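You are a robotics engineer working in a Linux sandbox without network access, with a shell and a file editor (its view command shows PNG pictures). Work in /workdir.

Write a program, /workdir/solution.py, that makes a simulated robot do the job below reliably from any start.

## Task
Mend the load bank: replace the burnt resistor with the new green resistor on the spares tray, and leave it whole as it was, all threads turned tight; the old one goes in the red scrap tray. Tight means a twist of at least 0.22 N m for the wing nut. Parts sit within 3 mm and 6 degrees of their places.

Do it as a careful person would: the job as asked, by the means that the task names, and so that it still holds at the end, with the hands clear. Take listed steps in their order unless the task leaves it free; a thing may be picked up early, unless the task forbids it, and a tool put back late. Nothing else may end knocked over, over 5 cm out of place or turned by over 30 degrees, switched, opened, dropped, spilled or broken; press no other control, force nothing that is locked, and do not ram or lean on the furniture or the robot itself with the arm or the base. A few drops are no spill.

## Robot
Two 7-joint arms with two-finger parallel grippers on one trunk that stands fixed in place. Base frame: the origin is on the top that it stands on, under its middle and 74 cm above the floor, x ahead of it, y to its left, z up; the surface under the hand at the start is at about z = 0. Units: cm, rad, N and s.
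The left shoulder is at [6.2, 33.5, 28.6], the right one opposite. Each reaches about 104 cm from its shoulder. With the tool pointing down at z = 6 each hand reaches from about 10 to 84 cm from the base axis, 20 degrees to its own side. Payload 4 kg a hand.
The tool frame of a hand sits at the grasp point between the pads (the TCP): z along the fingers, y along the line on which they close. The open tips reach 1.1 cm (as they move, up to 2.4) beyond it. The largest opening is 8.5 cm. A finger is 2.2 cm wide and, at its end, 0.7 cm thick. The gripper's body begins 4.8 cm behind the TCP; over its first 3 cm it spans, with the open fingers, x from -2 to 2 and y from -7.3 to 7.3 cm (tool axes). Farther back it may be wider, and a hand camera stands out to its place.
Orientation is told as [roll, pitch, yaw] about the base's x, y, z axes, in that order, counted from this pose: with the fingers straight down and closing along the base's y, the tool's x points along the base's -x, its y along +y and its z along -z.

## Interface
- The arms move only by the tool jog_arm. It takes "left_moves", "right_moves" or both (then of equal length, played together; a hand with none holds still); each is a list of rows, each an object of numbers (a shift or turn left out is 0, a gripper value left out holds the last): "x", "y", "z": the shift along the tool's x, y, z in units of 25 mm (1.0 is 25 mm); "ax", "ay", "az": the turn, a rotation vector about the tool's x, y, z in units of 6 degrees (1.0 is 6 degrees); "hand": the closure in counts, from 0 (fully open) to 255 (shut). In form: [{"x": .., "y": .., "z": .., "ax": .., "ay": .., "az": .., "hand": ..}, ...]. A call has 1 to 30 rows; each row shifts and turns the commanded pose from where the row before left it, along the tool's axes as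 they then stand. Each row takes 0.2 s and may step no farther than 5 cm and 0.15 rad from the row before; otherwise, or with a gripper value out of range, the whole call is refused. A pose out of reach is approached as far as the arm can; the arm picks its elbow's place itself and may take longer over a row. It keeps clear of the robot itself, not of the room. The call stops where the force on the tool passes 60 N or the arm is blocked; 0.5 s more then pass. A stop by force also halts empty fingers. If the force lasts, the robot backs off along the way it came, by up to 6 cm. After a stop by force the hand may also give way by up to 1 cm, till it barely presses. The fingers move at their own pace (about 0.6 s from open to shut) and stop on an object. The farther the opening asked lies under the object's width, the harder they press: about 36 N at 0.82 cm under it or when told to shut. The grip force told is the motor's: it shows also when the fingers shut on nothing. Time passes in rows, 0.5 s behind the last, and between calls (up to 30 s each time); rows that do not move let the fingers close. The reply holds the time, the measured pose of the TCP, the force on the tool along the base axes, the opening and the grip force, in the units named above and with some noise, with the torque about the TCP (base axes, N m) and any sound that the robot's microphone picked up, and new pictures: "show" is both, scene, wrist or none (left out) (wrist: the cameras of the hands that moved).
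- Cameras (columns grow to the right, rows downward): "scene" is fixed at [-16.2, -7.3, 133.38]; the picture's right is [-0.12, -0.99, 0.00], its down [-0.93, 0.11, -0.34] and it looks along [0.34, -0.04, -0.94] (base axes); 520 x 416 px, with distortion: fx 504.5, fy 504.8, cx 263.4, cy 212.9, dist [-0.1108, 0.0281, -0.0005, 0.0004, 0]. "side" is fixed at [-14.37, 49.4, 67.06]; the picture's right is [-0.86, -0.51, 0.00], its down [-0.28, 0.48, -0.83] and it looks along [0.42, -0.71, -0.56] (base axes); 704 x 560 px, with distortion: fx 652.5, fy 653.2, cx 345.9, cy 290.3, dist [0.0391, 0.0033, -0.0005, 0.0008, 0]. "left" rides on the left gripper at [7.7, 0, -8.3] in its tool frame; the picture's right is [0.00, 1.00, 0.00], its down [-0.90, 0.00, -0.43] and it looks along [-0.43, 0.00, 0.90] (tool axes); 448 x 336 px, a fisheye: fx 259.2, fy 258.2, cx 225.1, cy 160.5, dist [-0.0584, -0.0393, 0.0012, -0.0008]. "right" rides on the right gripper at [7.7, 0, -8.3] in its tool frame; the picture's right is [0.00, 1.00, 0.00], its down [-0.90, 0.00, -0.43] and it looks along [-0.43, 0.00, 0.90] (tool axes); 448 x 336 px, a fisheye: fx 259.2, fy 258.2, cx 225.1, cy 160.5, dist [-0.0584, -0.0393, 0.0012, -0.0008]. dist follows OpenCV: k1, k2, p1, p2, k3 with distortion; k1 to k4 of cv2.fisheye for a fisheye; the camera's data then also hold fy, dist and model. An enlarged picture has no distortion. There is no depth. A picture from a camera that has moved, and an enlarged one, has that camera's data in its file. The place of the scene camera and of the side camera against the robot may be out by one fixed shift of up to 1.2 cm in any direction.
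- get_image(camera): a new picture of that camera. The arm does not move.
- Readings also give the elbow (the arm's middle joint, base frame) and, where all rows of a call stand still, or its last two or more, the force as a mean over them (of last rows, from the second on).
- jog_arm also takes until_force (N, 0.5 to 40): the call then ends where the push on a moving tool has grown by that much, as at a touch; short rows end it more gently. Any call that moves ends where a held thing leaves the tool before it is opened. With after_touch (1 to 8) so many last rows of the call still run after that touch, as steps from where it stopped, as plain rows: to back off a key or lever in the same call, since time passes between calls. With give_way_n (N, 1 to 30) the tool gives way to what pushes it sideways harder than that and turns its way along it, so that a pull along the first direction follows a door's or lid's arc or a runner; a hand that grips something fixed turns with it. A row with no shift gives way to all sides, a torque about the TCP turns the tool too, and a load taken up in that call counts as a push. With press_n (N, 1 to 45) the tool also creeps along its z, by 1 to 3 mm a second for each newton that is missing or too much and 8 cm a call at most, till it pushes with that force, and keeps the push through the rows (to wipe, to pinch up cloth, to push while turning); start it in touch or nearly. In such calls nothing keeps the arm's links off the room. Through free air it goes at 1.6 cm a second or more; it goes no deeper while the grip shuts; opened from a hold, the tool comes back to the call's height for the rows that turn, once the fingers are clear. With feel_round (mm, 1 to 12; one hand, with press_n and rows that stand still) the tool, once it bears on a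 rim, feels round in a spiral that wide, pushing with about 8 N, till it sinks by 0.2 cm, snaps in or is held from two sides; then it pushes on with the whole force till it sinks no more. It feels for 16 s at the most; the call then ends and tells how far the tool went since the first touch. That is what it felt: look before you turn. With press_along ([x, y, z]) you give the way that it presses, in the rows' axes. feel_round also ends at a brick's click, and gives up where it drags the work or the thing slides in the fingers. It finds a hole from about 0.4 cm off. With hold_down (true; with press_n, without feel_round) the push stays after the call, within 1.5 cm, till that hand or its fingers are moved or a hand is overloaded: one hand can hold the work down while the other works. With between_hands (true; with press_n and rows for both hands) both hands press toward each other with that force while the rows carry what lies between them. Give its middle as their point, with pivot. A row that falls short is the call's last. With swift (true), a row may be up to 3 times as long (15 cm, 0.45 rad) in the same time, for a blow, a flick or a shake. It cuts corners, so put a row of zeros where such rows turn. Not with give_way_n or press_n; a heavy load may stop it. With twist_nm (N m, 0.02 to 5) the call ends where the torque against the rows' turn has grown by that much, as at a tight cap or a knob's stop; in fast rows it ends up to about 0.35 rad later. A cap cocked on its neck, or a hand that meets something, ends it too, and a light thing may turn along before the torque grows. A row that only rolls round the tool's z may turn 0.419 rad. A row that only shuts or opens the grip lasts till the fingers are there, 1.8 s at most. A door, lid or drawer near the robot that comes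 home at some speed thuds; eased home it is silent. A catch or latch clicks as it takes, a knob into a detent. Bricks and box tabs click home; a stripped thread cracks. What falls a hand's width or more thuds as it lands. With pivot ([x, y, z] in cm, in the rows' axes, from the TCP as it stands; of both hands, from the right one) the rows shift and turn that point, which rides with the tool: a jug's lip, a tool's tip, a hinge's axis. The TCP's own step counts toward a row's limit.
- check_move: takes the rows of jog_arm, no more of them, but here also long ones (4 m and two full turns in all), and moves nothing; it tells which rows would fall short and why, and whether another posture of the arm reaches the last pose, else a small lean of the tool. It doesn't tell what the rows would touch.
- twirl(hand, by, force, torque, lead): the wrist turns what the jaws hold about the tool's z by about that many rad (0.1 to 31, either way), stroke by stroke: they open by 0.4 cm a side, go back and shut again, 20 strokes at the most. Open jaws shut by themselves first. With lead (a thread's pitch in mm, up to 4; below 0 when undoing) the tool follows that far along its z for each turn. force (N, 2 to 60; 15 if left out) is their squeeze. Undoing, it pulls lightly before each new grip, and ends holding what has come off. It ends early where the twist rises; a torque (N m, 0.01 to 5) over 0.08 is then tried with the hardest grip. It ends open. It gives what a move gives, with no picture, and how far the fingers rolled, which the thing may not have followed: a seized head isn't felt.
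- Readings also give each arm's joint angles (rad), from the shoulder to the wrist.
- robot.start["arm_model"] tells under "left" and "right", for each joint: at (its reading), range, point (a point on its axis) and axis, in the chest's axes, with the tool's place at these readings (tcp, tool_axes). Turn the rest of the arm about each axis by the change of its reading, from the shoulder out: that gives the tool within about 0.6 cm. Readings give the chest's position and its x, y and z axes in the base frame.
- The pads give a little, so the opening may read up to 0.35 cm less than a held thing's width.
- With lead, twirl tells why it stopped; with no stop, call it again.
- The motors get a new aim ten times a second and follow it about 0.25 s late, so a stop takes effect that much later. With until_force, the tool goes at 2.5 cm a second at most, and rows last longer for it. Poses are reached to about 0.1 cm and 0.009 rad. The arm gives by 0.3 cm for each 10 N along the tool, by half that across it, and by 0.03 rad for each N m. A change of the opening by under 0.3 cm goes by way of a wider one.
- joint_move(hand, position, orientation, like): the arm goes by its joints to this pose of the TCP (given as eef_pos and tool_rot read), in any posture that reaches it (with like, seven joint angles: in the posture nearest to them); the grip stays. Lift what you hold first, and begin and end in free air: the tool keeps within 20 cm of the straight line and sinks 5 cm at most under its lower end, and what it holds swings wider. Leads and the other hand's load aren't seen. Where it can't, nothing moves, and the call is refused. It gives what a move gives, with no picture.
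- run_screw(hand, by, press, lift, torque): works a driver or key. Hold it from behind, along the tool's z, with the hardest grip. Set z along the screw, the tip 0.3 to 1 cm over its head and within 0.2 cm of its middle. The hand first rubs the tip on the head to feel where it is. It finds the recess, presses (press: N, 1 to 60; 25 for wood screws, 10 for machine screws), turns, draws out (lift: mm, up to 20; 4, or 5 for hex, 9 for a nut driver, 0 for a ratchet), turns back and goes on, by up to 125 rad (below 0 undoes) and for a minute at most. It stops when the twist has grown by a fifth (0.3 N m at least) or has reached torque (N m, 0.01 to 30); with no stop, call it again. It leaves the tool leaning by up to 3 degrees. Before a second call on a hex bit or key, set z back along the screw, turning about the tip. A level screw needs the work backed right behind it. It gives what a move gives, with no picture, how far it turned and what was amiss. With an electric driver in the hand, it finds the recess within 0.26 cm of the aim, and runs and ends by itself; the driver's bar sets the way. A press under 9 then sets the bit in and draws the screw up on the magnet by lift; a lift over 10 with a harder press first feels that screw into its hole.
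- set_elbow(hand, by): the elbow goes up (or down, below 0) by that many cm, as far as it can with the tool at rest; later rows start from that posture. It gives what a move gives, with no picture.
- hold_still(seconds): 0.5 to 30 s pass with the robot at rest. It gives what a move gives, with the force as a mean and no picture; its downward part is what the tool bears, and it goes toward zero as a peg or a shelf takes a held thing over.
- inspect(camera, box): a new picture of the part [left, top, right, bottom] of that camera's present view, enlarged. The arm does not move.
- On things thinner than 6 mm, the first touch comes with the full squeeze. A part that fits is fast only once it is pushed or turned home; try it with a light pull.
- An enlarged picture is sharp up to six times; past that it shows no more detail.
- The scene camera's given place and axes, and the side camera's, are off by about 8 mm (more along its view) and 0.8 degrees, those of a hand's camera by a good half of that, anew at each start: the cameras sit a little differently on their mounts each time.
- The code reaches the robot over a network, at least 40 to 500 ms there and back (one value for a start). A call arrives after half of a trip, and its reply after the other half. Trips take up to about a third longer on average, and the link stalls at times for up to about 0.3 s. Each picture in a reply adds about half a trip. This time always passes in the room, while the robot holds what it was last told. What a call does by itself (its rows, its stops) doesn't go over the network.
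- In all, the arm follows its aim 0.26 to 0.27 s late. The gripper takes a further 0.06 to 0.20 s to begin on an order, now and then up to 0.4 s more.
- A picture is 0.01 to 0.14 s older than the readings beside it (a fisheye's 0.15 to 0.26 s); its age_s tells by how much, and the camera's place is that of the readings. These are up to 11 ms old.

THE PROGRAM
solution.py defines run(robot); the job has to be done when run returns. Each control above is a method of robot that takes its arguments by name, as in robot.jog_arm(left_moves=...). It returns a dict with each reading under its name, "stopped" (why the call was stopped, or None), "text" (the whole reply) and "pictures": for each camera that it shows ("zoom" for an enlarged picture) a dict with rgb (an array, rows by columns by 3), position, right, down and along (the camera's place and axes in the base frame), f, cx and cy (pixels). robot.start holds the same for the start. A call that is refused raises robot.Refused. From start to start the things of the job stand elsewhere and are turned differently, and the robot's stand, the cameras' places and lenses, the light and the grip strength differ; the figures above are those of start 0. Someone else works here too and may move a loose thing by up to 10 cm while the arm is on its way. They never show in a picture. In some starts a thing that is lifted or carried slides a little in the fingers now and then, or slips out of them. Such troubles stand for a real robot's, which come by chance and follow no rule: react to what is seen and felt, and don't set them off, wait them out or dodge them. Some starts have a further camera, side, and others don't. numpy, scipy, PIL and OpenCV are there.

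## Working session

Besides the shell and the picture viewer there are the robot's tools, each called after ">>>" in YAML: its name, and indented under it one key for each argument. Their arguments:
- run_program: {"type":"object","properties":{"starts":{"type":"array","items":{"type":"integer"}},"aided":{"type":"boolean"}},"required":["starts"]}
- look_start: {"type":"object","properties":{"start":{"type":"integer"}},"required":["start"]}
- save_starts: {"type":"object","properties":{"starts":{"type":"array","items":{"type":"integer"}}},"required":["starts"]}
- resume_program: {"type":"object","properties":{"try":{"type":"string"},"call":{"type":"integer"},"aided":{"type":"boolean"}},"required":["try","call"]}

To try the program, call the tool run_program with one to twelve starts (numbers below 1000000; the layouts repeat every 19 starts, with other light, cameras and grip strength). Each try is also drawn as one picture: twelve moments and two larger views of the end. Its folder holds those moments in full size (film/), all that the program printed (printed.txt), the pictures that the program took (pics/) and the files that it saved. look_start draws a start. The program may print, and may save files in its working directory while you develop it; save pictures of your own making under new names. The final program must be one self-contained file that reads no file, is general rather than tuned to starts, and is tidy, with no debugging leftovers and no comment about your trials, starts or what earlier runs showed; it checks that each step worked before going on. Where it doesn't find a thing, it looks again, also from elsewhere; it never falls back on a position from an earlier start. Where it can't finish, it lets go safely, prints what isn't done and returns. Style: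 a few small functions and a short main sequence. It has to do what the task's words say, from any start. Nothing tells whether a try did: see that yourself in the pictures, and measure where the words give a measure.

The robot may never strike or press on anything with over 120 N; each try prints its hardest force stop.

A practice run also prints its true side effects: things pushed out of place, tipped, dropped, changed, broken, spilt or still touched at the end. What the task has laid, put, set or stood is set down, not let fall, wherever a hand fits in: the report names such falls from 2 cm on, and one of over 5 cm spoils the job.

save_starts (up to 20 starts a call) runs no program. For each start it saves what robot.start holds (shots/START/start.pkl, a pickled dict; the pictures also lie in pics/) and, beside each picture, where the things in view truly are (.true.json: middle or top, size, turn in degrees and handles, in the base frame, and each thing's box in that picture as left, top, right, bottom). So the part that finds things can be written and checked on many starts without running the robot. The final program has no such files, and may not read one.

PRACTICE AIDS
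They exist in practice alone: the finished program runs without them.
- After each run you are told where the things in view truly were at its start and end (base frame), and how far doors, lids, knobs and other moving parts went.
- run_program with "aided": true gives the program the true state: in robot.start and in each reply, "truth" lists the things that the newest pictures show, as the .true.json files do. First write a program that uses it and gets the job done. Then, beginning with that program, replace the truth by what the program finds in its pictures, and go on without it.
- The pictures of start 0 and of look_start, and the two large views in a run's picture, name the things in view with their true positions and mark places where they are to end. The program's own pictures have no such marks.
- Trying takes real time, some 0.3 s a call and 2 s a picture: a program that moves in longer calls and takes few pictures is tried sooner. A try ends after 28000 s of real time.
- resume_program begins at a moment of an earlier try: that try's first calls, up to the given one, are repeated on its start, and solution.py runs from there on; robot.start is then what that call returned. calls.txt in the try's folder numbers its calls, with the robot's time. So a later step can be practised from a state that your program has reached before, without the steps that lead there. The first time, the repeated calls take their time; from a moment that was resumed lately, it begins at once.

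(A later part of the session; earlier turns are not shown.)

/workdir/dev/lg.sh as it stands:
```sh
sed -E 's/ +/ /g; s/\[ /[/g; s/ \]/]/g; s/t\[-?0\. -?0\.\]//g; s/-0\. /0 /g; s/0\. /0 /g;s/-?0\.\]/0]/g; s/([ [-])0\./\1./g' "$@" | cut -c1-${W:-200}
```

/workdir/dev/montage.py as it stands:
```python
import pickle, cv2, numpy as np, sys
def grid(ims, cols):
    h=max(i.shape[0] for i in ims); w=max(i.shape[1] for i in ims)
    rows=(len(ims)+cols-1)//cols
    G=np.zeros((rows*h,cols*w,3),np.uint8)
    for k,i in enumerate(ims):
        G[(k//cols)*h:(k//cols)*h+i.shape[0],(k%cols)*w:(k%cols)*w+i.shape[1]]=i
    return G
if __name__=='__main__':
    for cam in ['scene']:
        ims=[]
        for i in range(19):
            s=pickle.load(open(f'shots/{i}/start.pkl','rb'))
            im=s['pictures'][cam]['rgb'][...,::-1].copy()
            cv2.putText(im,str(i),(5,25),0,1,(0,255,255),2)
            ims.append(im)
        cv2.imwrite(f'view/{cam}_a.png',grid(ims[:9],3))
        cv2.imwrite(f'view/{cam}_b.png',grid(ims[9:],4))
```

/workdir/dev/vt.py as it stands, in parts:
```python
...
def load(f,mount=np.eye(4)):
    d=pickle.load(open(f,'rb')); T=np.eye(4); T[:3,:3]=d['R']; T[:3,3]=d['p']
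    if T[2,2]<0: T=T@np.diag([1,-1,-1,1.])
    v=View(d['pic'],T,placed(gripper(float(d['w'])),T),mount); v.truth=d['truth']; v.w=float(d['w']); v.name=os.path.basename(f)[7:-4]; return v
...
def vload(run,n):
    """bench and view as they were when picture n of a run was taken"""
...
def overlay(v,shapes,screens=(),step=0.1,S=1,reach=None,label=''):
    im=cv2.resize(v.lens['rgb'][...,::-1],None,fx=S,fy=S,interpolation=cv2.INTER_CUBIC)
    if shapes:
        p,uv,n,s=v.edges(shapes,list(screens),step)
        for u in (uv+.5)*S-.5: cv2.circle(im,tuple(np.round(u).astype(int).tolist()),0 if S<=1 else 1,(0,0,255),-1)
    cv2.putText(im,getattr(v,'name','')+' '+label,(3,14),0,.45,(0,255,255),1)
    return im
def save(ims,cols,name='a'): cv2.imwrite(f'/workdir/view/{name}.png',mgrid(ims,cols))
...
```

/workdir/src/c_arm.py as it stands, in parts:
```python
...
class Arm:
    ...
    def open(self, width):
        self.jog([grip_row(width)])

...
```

```bash
cd /workdir && grep -A25 "DROPPED wing" runs/021_start82/log.txt | grep "fit" | awk '{printf "%s:%s ",$2,$6}'; echo; awk '/DROPPED/{c++} c>=1' runs/021_start84/log.txt | awk '/> tip_back/{c++} c>=1' | grep -v "   fit" | W=170 bash dev/lg.sh | head -22; cat > dev/t33.py <<'E'
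from vt import *
def show(items,cols=4,size=330):
    ims=[]
    for r,n in items:
        b,v=vload(r,n); im=overlay(v,None); ims.append(cv2.resize(im,(size,int(size*im.shape[0]/im.shape[1]))))
    save(ims,cols)
if __name__=='__main__':
    a=sys.argv[1:]; show([(f"{x.split(':')[0][:3]}_start{x.split(':')[0][3:]}",int(n)) for x in a for n in x.split(':')[1].split(',')])
E
awk '/DROPPED burnt/{c++} c>=1' runs/021_start82/log.txt | grep "fit" | awk '{printf "%s:%s ",$2,$6}' | cut -c1-400
```

```text
v31:0.61 v31:0.46 v31:0.39 v31:0.34 v31:0.40 v31:0.33 v31:0.25 v31:0.24 v31:0.70 v31:0.31 
592.4 > tip_back ceramic bush
592.4 > park ceramic bush
 598.3 rjog8 [40.09 -21.41 30.05] y-67.4 t[-16.7 40.7] F=[-.9 -.4 -1.1] Mz=0.0 w=4.23 
 601.4 rjog11 [35.52 -38.63 29.93] y-97.2  F=[.6 -1.4 -.5] Mz=-.04 w=4.23 
 604.8 rjog8 [12.78 -39.03 30.04] y-86.3 t[2.5 -36.8] F=[-.3 .3 -.3] Mz=0.03 w=4.23 
 true sight_held ceramic b [12.7, -37.7, 29.2] y4.0 t90 load bank [20.8, -7.6, 8.4] y-83.0 t0
604.8 = sight_held ceramic bush -> True form tmp at [12.98 -39.1 27.09] y-86.0 t[-.1 0] d [.1 .19 .08] y0.3 t[-.3 -.2] local [1.96 .19 -2.2] y0.3 t[-36.9 -.2] cpu .4
 611.8 rjog53 {'until_force': 4.0} [12.85 -39.09 21.46] y-86.3 t[2.5 -36.7] F=[.2 .5 .4] Mz=-.01 w=4.23 OUT 
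611.8 STUCK in lower ceramic bush: the arm does not reach [13. -39. 4.] ceramic b [12.8, -37.7, 20.6] y4.0 t90 load bank [20.8, -7.6, 8.4] y-83.0 t0
611.8 > recover ceramic bush
611.8 > lift ceramic bush
 613.9 rjog6 {'until_force': 7} [12.87 -39.18 24.06] y-86.3 t[2.5 -36.7] F=[.2 .3 -.2] Mz=-.02 w=4.23 
613.9 > park ceramic bush
 618.7 rjog3 [12.93 -39.13 29.87] y-86.3 t[2.5 -36.8] F=[-.3 .4 -.2] Mz=-.02 w=4.23 
 true sight_held ceramic b [12.7, -37.6, 29.2] y4.0 t90 load bank [20.8, -7.6, 8.4] y-83.0 t0
619.9 = sight_held ceramic bush -> True form tmp at [13.01 -39.07 27.1] y-85.2 t[-.7 -.3] d [.05 -.03 .03] y0.7 t[.4 -.6] local [1.99 .16 -2.15] y1.3 t[-36.6 -.8] cpu .5
 627.1 rjog53 {'until_force': 4.0} [12.72 -38.99 21.6] y-87.0 t[2.4 -36.5] F=[-.8 .2 0] Mz=0.03 w=4.23 OUT 
627.1 STUCK in lower ceramic bush: the arm does not reach [13. -39. 4.] ceramic b [12.6, -37.6, 20.8] y4.0 t90 load bank [20.8, -7.6, 8.4] y-83.0 t0
627.1 > recover ceramic bush
627.1 > lift ceramic bush
 629.2 rjog6 {'until_force': 7} [12.76 -39.05 24.14] y-86.9 t[2.4 -36.5] F=[-.2 .4 -.9] Mz=0.02 w=4.23 
629.2 > park ceramic bush
v43:0.53 v43:0.37 v43:0.51 v43:0.78 v43:0.51 v44:0.36 v44:0.35 v46:0.23 v46:0.25 v46:0.44 v46:0.89 v46:0.74 v47:0.19 v47:0.16 v49:0.22 v49:0.30 v49:0.44 v49:0.78 v49:0.45 v50:0.74 v50:0.76 v51:0.75 v51:0.76 v52:0.77 v52:0.76 v53:0.75 v53:0.74 v54:0.75 v54:0.74 v55:0.75 v55:0.75 v56:0.76 v56:0.78 v57:0.76 v57:0.79 v58:0.74 v58:0.75 v59:0.76 v59:0.76 v60:0.74 v60:0.75 v61:0.73 v61:0.73 v62:0.75 v62:
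```

```bash
cd /workdir && python3 dev/t33.py 02182:31,42,43,44,46,49,50,51 02180:38,39,41 02181:35
```

```text
(no output)
```

View /workdir/view/a.png

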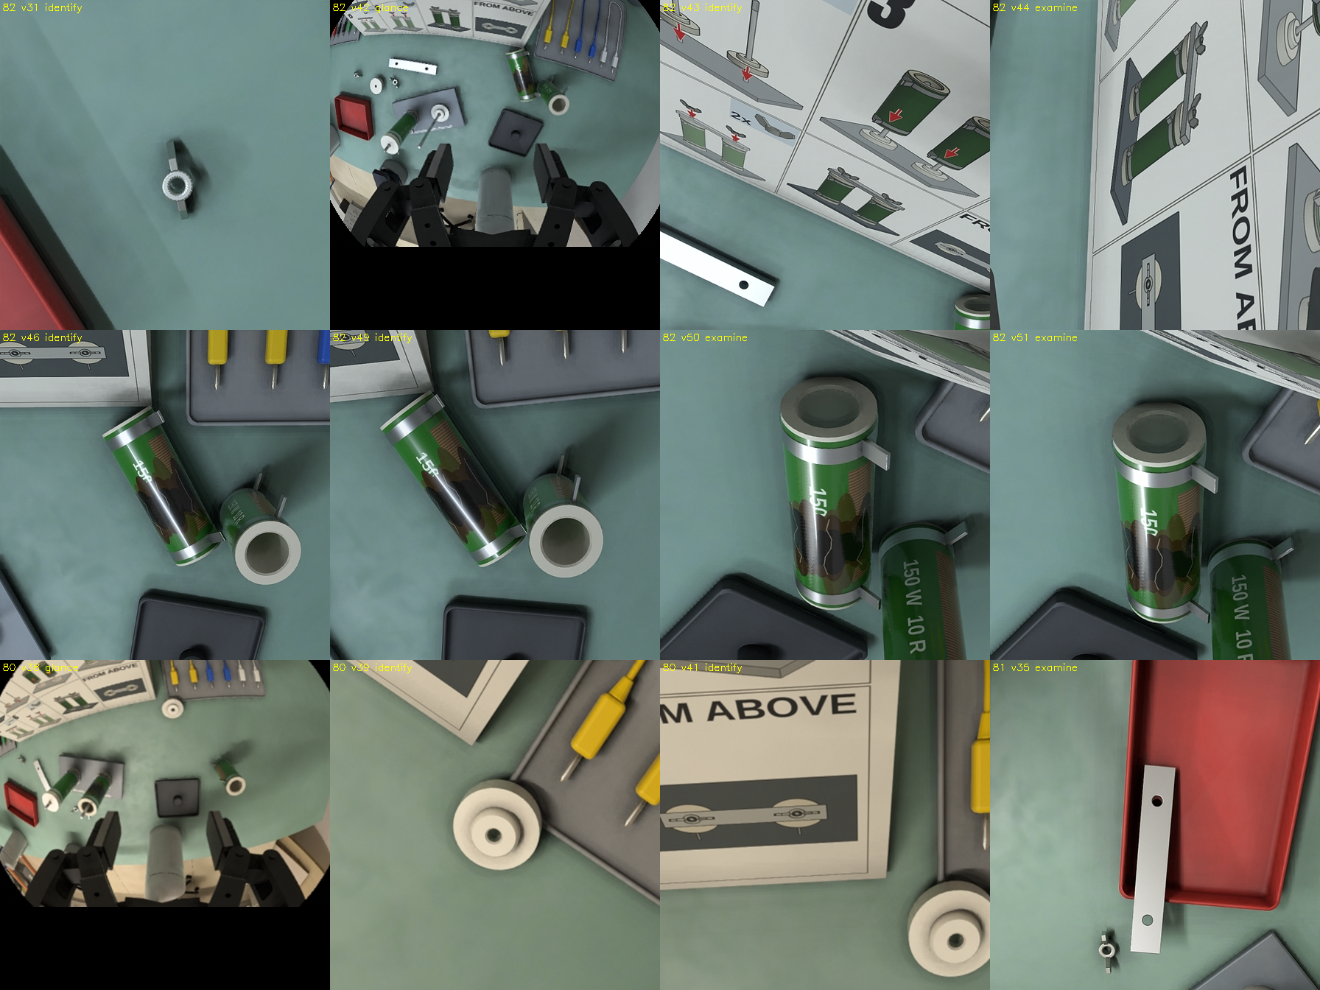

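```bash
cd /workdir && awk '/DROPPED burnt/{c++} c>=1' runs/021_start82/log.txt | grep -v "   fit" | W=150 bash dev/lg.sh | sed -n '35,46p'; tail -3 runs/021_start82/log.txt | cut -c1-200; python3 - <<'E'
import pickle
d=pickle.load(open('shots/0/start.pkl','rb')); print(d['arm_model']['right']['range'])
E
```

```text
 598.2 rjog10 [48.8 -27.11 23.66] y27.9 t[26.3 14.5] F=[-2.9 -4.1 14.5] Mz=-.25 w=5.84 
598.2 = examine burnt resistor -> True form 1 at [37.77 -32.79 0] y28.5  d [1.34 .03 0] y-.1  cpu .7
 600.5 rjog48 {'until_force': 4.0} [48.77 -26.98 23.56] y28.1 t[25. 14.1] F=[-1. .2 2.4] Mz=0.06 w=5.84 stopped in row 3 (right hand): the force on th
 602.6 rjog1 [48.76 -26.99 23.6] y28.2 t[25.2 14.2] F=[-1.1 .3 3.] Mz=0.02 w=5.84 
602.6 = choose_grip burnt resistor -> [.63 0 2.9] y0.0 t[32.9 0] form 1 at [37.77 -32.79 0] y28.5  d [0 0 0] y0.0  cpu .0
 603.7 rjog2 [49.97 -26.44 23.73] y27.6 t[26.6 14.6] F=[-3.5 -2.4 16.9] Mz=-.12 w=5.84 
603.7 = examine burnt resistor -> True form 1 at [37.78 -32.8 0] y28.6  d [.01 -.02 0] y0.0  cpu .5
 605.7 rjog50 {'until_force': 4.0} [49.96 -26.34 23.68] y27.9 t[25.3 14.2] F=[-.6 0 3.9] Mz=0.03 w=5.84 stopped in row 3 (right hand): the force on th
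 607.8 rjog1 [49.95 -26.36 23.71] y28.0 t[25.5 14.3] F=[-.3 .1 4.8] Mz=0.05 w=5.84 
607.8 = choose_grip burnt resistor -> [.63 0 2.9] y0.0 t[32.9 0] form 1 at [37.78 -32.8 0] y28.6  d [0 0 0] y-.0  cpu .0
609.0 = examine burnt resistor -> True form 1 at [37.76 -32.78 0] y28.5  d [-.01 .03 0] y-.1  cpu .5
 611.0 rjog50 {'until_force': 4.0} [49.98 -26.3 23.72] y28.1 t[25.7 14.3] F=[-1.1 .7 3.2] Mz=0.06 w=5.84 stopped in row 2 (right hand): the force on t
  674.7 rjog3 {'until_force': 15} [ 49.69 -26.34  31.57] y28.5 t[27.  15.1] F=[-0.1  0.1  0.7] Mz=-0.02 w=5.84  OUT 
END 674.7 real 1346 cpu 121
MEM 325
[[-3.05433, 3.05433], [-2.19911, 2.19911], [-3.05433, 3.05433], [0.03491, 2.53073], [-3.05433, 3.05433], [-2.04204, 2.04204], [-3.05433, 3.05433]]
```

```bash
cd /workdir && ls && cp -r src src_v4 && wc -l src/*.py && cat build.sh && cat src/a_geom.py src/b_vision.py
```

```text
__pycache__
build.sh
dev
pics
runs
shots
solution.py
src
src_v1
src_v2
src_v3
start0
view
  145 src/a_geom.py
  204 src/b_vision.py
  179 src/c_arm.py
  198 src/d_bench.py
  230 src/e_find.py
  342 src/f_work.py
 1298 total
#!/bin/bash
# build.sh            -> final program;  build.sh dev/x.py -> with the dev hook and that main
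cd /workdir
if [ -z "$1" ]; then cat src/*.py > solution.py; else cat src/*.py dev/hook.py "$@" > solution.py; fi
python3 -m py_compile solution.py && wc -l solution.py
"""Mend the load bank with the right arm, guided by its hand camera and by touch."""
import dataclasses
import functools

import cv2
import numpy as np
from numpy import cos, pi, sin
from numpy.linalg import inv, norm
from scipy.optimize import least_squares
from scipy.spatial.transform import Rotation


# ---------------------------------------------------------------- poses (4 x 4, cm and rad)

def nudge(vector):
    """The pose for a shift and a rotation vector."""
    T = np.eye(4)
    T[:3, 3] = vector[:3]
    T[:3, :3] = Rotation.from_rotvec(vector[3:]).as_matrix()
    return T


def pose(x=0.0, y=0.0, z=0.0, yaw=0.0, pitch=0.0):
    return nudge([x, y, z, 0, 0, yaw]) @ nudge([0, 0, 0, 0, pitch, 0])


def apply(T, points):
    return np.asarray(points) @ T[:3, :3].T + T[:3, 3]


def raised(T, height):
    """The pose moved straight up or down to this height."""
    return pose(z=height - T[2, 3]) @ T


def heading(T):
    return np.arctan2(T[1, 0], T[0, 0])


def wrap(angle, period=2 * pi):
    return (angle + period / 2) % period - period / 2


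def apart(A, B):
    return norm(A[:2, 3] - B[:2, 3])


def unit(vectors):
    return vectors / (norm(vectors, axis=-1, keepdims=True) + 1e-9)


# ---------------------------------------------------------------- shapes of the parts

def box(size, x=0.0, y=0.0, z=0.0, pitch=0.0):
    return "box", pose(x, y, z, pitch=pitch) @ np.diag([*np.divide(size, 2), 1])


def drum(radius, low, high, x=0.0):
    return "drum", pose(x, 0, (low + high) / 2) @ np.diag([radius, radius, (high - low) / 2, 1])


def ring(radius, z, x=0.0):
    return "ring", pose(x, 0, z) @ np.diag([radius, radius, 1, 1])


def prism(*corners):
    """The edges of a prism with this profile from z = -1 to 1, and its faces: rows n with n . p < 1 inside."""
    sides = list(zip(corners, corners[1:] + corners[:1]))
    edges = [((*a, z), (*b, z)) for a, b in sides for z in (-1, 1)] + [((*a, -1), (*a, 1)) for a in corners]
    return edges, np.array([(*inv(side).sum(1), 0) for side in sides] + [(0, 0, -1), (0, 0, 1)])


def placed(shapes, T):
    return [(kind, T @ S) for kind, S in shapes]


RODS = (-4.2, 4.2)
ROD_TOP, THREAD_START, BAR_TOP, SPIGOT_TOP, LEAD = 16.8, 16.1, 15.5, 3.1, 0.1
BUSH = [drum(2.2, 0.7, 1.8), drum(1.2, 0, 0.7), ring(0.42, 1.8)]
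STUD = [drum(0.3, 1.3, ROD_TOP - 0.1), ring(0.2, ROD_TOP)] + placed(BUSH, pose(z=SPIGOT_TOP, pitch=pi))
BASE = [box((17.9, 9.92, 1.15), z=0.575)] + [shape for x in RODS for shape in placed(STUD, pose(x))]
TUBE = [drum(2.0, 0, 11), ring(1.295, 10.88)]
LUGS = [box((1.4, 0.17, 0.8), 2.7, 0, z) for z in (0.95, 10.05)]
BAR = [box((13.2, 2.2, 1.0), z=0.5)] + [ring(0.42, 1.0, x) for x in RODS]
WING = [("wing", nudge([1.2, 0, 0.97, pi / 2, 0, 0]) @ np.diag([0.6, 0.83, 0.165, 1]))]
NUT = [drum(0.695, 0, 0.95), ring(0.39, 0.95), ring(0.33, 0)] + WING + placed(WING, pose(yaw=pi))
TRAY = [wall for s in (-1, 1) for wall in (box((17, 0.5, 3.5), 0, s * 5.75, 1.75), box((0.5, 11, 3.5), s * 8.25, 0, 1.75))]

PRISMS = {"box": prism((-1, -1), (1, -1), (1, 1), (-1, 1)),
          "wing": prism((-0.97, -1), (-0.02, -0.8), (0.95, 0.18), (0.8, 1), (-0.03, 1), (-0.97, 0))}


def outline(shapes, eye, step):
    """Points on the edges of the shapes as seen from the eye, and the edges' directions."""
    points, ways = [], []
    for kind, S in shapes:
        lines = list(PRISMS[kind][0]) if kind in PRISMS else []
        if kind not in PRISMS:
            a = np.linspace(0, 2 * pi, max(12, int(2 * pi * norm(S[:3, 0]) / step)), endpoint=False)
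            for z in (1, -1) if kind == "drum" else (0,):
                points.append(apply(S, np.c_[cos(a), sin(a), np.full(len(a), z)]))
                ways.append(np.c_[-sin(a), cos(a), 0 * a] @ S[:3, :3].T)
        x, y, _ = apply(inv(S), eye)
        if kind == "drum" and np.hypot(x, y) > 1.5:
            for a in np.arctan2(y, x) + np.array([-1, 1]) * np.arccos(1 / np.hypot(x, y)):
                lines.append(([cos(a), sin(a), -1], [cos(a), sin(a), 1]))
        for a, b in (apply(S, line) for line in lines):
            count = int(round(norm(b - a) / step))
            points.append(a + np.outer((np.arange(count) + 0.5) / max(count, 1), b - a))
            ways.append(np.tile(b - a, (count, 1)))
    return np.vstack(points), unit(np.vstack(ways))


def lowest(shapes):
    return outline(shapes, [0, 0, 1000], 0.2)[0][:, 2].min()


def hidden(points, eye, shapes):
    """Which points lie behind or inside the shapes, seen from the eye."""
    out = np.zeros(len(points), bool)
    for kind, S in shapes:
        if kind == "ring":
            continue
        to_unit = inv(S @ np.diag([*(1 - 0.015 / norm(S[:3, :3], axis=0)), 1]))
        p = apply(to_unit, points)
        d, faces = apply(to_unit, eye) - p + 1e-9, PRISMS.get(kind, PRISMS["box"])[1]
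        outward = faces @ d.T
        crossing = (1 - faces @ p.T) / outward
        enter, leave = np.where(outward < 0, crossing, 0).max(0), np.where(outward > 0, crossing, 1).min(0)
        if kind == "drum":
            a, b, c = (d[:, :2] ** 2).sum(1), (p * d)[:, :2].sum(1), (p[:, :2] ** 2).sum(1) - 1
            root = np.sqrt(np.maximum(b * b - a * c, 0))
            enter, leave = np.maximum(enter, (-b - root) / a), np.minimum(leave, (root - b) / a)
        out |= enter < leave
    return out


def gaps(points, shapes):
    """Each point's distance from the room that the shapes sweep as they come down along their z."""
    out = np.full(len(points), np.inf)
    for _, S in shapes:
        p = apply(inv(S), points)
        beyond = np.maximum(np.c_[np.abs(p[:, :2]), -p[:, 2]] - 1, 0)
        out = np.minimum(out, norm(beyond * norm(S[:3, :3], axis=0), axis=1))
    return out


# ---------------------------------------------------------------- seeing

def sample(image, uv):
    """The image's values at these pixel places; zero outside it."""
    flat = np.ascontiguousarray(uv, np.float32).reshape(-1, 1, 2)
    parts = [cv2.remap(image, flat[i:i + 30000], None, cv2.INTER_LINEAR) for i in range(0, len(flat), 30000)]
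    return np.concatenate(parts).reshape(uv.shape[:-1] + image.shape[2:])


class View:
    """A picture with its camera; for the hand camera also the tool's pose and the fingers."""

    def __init__(self, picture, tool=np.eye(4), fingers=(), mount=np.eye(4)):
        self.lens, self.tool, self.fingers, self.mount = picture, tool, list(fingers), mount
        self.told = np.eye(4)
        self.told[:3] = np.array([picture[key] for key in ("right", "down", "along", "position")]).T
        self.light = np.log(cv2.GaussianBlur(picture["rgb"].astype(np.float32), (0, 0), 0.8) + 20)
        gx, gy = (cv2.Sobel(self.light, -1, *order, scale=1 / 8) for order in ((1, 0), (0, 1)))
        self.grain = np.dstack([(gx * gx - gy * gy).mean(2), (2 * gx * gy).mean(2)])
        self.grain /= np.sqrt(norm(self.grain, axis=2, keepdims=True)) + 1e-9
        self.faint = max(2.5 * np.median(norm(self.grain, axis=2)), 0.008)

    def colours(self):
        """Masks of the colours that matter, judged against the mat; "any" is what the hand leaves in sight."""
        light = np.log(cv2.GaussianBlur(self.lens["rgb"].astype(np.float32), (0, 0), 1.0) + 5)
        tint, level = light[..., [0, 2]] - light[..., [1]], light[..., 1]
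        votes, *bins = np.histogram2d(*tint.reshape(-1, 2).T, 50, [(-0.4, 0.1)] * 2,
                                      weights=((level > 4) * np.clip(-tint.mean(2), 0, 0.12) ** 3).ravel())
        peak = np.unravel_index(cv2.GaussianBlur(votes, (0, 0), 1.5).argmax(), votes.shape)
        tint -= [bins[0][peak[0]] + 0.005, bins[1][peak[1]] + 0.005]
        mat = (norm(tint, axis=2) < 0.08) & (level > 3.4)
        red, green = tint[..., 0] > 0.7, (tint[..., 0] < 0.05) & (tint[..., 1] < -0.15)
        grey, level = ~(mat | red | green), level - np.median(level[mat])
        sight = (light.max(2) > 2.8) * np.uint8(255)
        for shape in self.fingers:
            corners = self.project(outline([shape], self.camera()[:3, 3], 0.3)[0])
            hull = cv2.convexHull(np.clip(corners, -2000, 2000).round().astype(np.int32))
            cv2.polylines(cv2.fillConvexPoly(sight, hull, 0), [hull], True, 0, 4)
        pale, busy = grey & (level > -0.2), cv2.dilate(norm(self.grain, axis=2), None) > 3 * self.faint
        masks = dict(any=True, mat=mat, red=red, not_red=~red, green=green, grey=grey, dark=grey & (level < 0.05),
                     pale=pale, not_pale=~pale, thing=green | grey, busy=busy, bare=(mat | red) & ~busy)
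        return {name: mask * sight for name, mask in masks.items()}

    def shows(self, colour, uv):
        """How much (0 to 1) of this colour there is at these pixel places."""
        return sample(self.colours[colour], uv) / np.float32(255)

    def without(self, shapes):
        """The same view with these shapes out of sight."""
        return View(self.lens, self.tool, self.fingers + shapes, self.mount)

    def camera(self, mount=None):
        return self.tool @ (self.mount if mount is None else mount) @ inv(self.tool) @ self.told

    def project(self, points, mount=None):
        lens = self.lens
        x, y, z = np.moveaxis(apply(inv(self.camera(mount)), points), -1, 0)
        k, r = lens.get("dist", np.zeros(4)), np.hypot(x, y) + 1e-9
        if lens.get("model") == "fisheye":
            a = np.minimum(np.arctan2(r, z), 1.3)
            bent = a * (1 + k[0] * a ** 2 + k[1] * a ** 4 + k[2] * a ** 6 + k[3] * a ** 8)
        else:
            a = r / np.maximum(z, r / 2)
            bent = a * (1 + k[0] * a ** 2 + k[1] * a ** 4)
        return np.stack([lens["f"] * bent * x / r + lens["cx"],
                         lens.get("fy", lens["f"]) * bent * y / r + lens["cy"]], -1)

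    def within(self, uv):
        return np.all((uv > 3) & (uv < np.array(self.light.shape[1::-1]) - 4), -1)

    def scale(self, points):
        """Pixels per cm at these points."""
        return self.lens["f"] / norm(points - self.camera()[:3, 3], axis=-1)

    def edges(self, shapes, screens, step):
        """The shapes' edge points in sight: places, pixels, normals in the picture, pixels per cm."""
        eye = self.camera()[:3, 3]
        points, ways = outline(shapes, eye, step)
        uv = self.project(points)
        along = self.project(points + 0.01 * ways) - uv
        scale = self.scale(points)
        keep = self.within(uv) & (norm(along, axis=1) > 0.003 * scale)
        keep &= ~hidden(points, eye, shapes + screens + self.fingers)
        return points[keep], uv[keep], unit(along[keep])[:, ::-1] * [1, -1], scale[keep]

    def match(self, shapes, screens, reach):
        """For each edge point in sight the likeliest edge in the picture, and its weight."""
        points, uv, normal, scale = self.edges(shapes, screens, min(6 / self.scale(shapes[0][1][:3, 3]), 0.3))
        if not len(points):
            return points, uv, normal, scale, scale
        spread = np.maximum(reach * scale, 1.2)
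        grid = np.linspace(-2.5, 2.5, int(min(20 * spread.max(), 300)) | 1)
        places = uv[:, None] + (spread[:, None] * grid)[..., None] * normal[:, None]
        strength = np.maximum((sample(self.grain, places) * doubled(normal)[:, None]).sum(-1), 0)
        peak = (strength > np.roll(strength, 1, 1)) & (strength >= np.roll(strength, -1, 1))
        peak[:, [0, -1]] = False
        weight = peak * strength ** 2 / (strength ** 2 + self.faint ** 2)
        best = np.arange(len(uv)), (weight * strength ** 0.3 * np.exp(-grid ** 2 / 2)).argmax(1)
        return points, places[best], normal, spread, weight[best]


def doubled(normal):
    """Directions with twice the angle, so that an edge's two signs count alike."""
    x, y = normal.T
    return np.c_[x * x - y * y, 2 * x * y]


def fit(shapes, T, views, slack, screens=(), reach=0.3, calibrate=False):
    """Refine a pose on the pictures' edges; slack is how far each of its six freedoms may be out.

    Returns the pose and the share of its outline that is seen. With calibrate the hand
    camera's mount is solved for as well.
    """
    slack = np.r_[slack, [0.5] * 3 + [0.02] * 3 if calibrate else [0] * 6]
    free, mount, x = np.eye(12)[slack > 0] * slack, views[0].mount, np.zeros((slack > 0).sum())
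    for reach in np.geomspace(reach, 0.025, 6):
        now = T @ nudge((x @ free)[:6])
        found = [view.match(placed(shapes, now), list(screens), reach) for view in views]

        def misses(x):
            moved, aim = T @ nudge((x @ free)[:6]) @ inv(now), mount @ nudge((x @ free)[6:])
            return [((view.project(apply(moved, points), aim) - uv) * normal).sum(1) / spread
                    for view, (points, uv, normal, spread, _) in zip(views, found)]

        def residuals(x):
            miss = 2 * np.concatenate(misses(x))
            return np.r_[x, trust * np.sign(miss) * np.sqrt(np.log1p(miss ** 2))]

        weight = np.concatenate([f[4] for f in found])
        trust = np.concatenate([f[4] * np.sqrt(40 / max(len(f[4]), 40)) for f in found])
        x = least_squares(residuals, x, max_nfev=8).x
        for view in views:
            view.mount = mount @ nudge((x @ free)[6:])
    seen = weight * (np.abs(np.concatenate(misses(x))) < 1)
    return T @ nudge((x @ free)[:6]), seen.sum() / max(len(seen), 20)


def lattice(half_x, half_y, pitch, z=0.0):
    x, y = (np.arange(-(half // pitch), half // pitch + 1) * pitch for half in (half_x, half_y))
    return np.array([(a, b, z) for a in x for b in y])


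def border(half_x, half_y, z=0.0):
    return np.array([(half_x * a, half_y * b, z) for a, b, _ in lattice(1, 1, 0.5) if max(abs(a), abs(b)) == 1])


def circle(radius, z, x=0.0):
    return np.array([(x + radius * cos(a), radius * sin(a), z) for a in np.arange(8) * pi / 4])


def share(views, colour, points, screens=None):
    """The share of the points (last but one axis) in sight that show this colour; ground is bare if once seen so."""
    hits, seen, pool = 0, 0, np.maximum if colour == "bare" else np.add
    for view in views:
        uv = view.project(points)
        if screens:
            uv[hidden(points, view.camera()[:3, 3], screens)] = -9
        hits, seen = pool(hits, view.shows(colour, uv)), pool(seen, view.shows("any", uv))
    return hits.sum(-1) / (seen + 0.1).sum(-1)


def peaks(scores, places, spacing, count):
    """The (row, column) of the highest scores whose places (columns) lie apart."""
    for _ in range(count):
        i, j = np.unravel_index(scores.argmax(), scores.shape)
        yield i, j
        scores[:, norm(places - places[j], axis=1) < spacing] = -np.inf


def spot(cues, views, places, turns=(0,), count=1):
    """The poses at these places where a thing's colours are met best, each with its score (0 to 1).

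    The first colour weighs as much as the others together.
    """
    scores = np.ones((len(turns), len(places)))
    for score, turn in zip(scores, turns):
        for rank, (colour, points) in enumerate(cues):
            score[score < 0.4 * score.max()] = 0
            likely, weight = np.flatnonzero(score), 0.5 / (len(cues) - 1 if rank else 1)
            for batch in (likely[i:i + 1000] for i in range(0, len(likely), 1000)):
                score[batch] *= share(views, colour, apply(pose(yaw=turn), points) + places[batch, None]) ** weight
    return [(scores[i, j], pose(*places[j], turns[i])) for i, j in peaks(scores, places, 6, count)]


def search(shapes, T, views, span, turns=(0,), screens=(), count=3):
    """The poses within span of T, turned by one of the turns, that lie best on the pictures' edges."""
    size = max(norm(S[:3, :3], axis=0).max() for _, S in shapes)
    scales = [view.scale(T[:3, 3]) for view in views]
    pitch = max(span / 40, 0.08, 1 / max(scales))
    shifts = lattice(span, span, pitch)
    poses = [pose(*T[:3, 3], turn) @ pose(*-T[:3, 3]) @ T for turn in turns]
    scores = np.zeros((len(poses), len(shifts)))
    for view, scale in zip(views, scales):
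        field = view.grain / (norm(view.grain, axis=2, keepdims=True) + 2 * view.faint)
        field = cv2.GaussianBlur(field, (0, 0), max(0.6 * pitch * scale, 0.7))
        for score, P in zip(scores, poses):
            points, _, normal, _ = view.edges(placed(shapes, P), list(screens), size / 7)
            if len(points):
                values = sample(field, view.project(points + shifts[:, None])) * doubled(normal)
                score += values.sum((1, 2)) / np.sqrt(len(points))
    return [pose(*shifts[j]) @ poses[i] for i, j in peaks(scores, shifts, 3 * pitch, count)]
```

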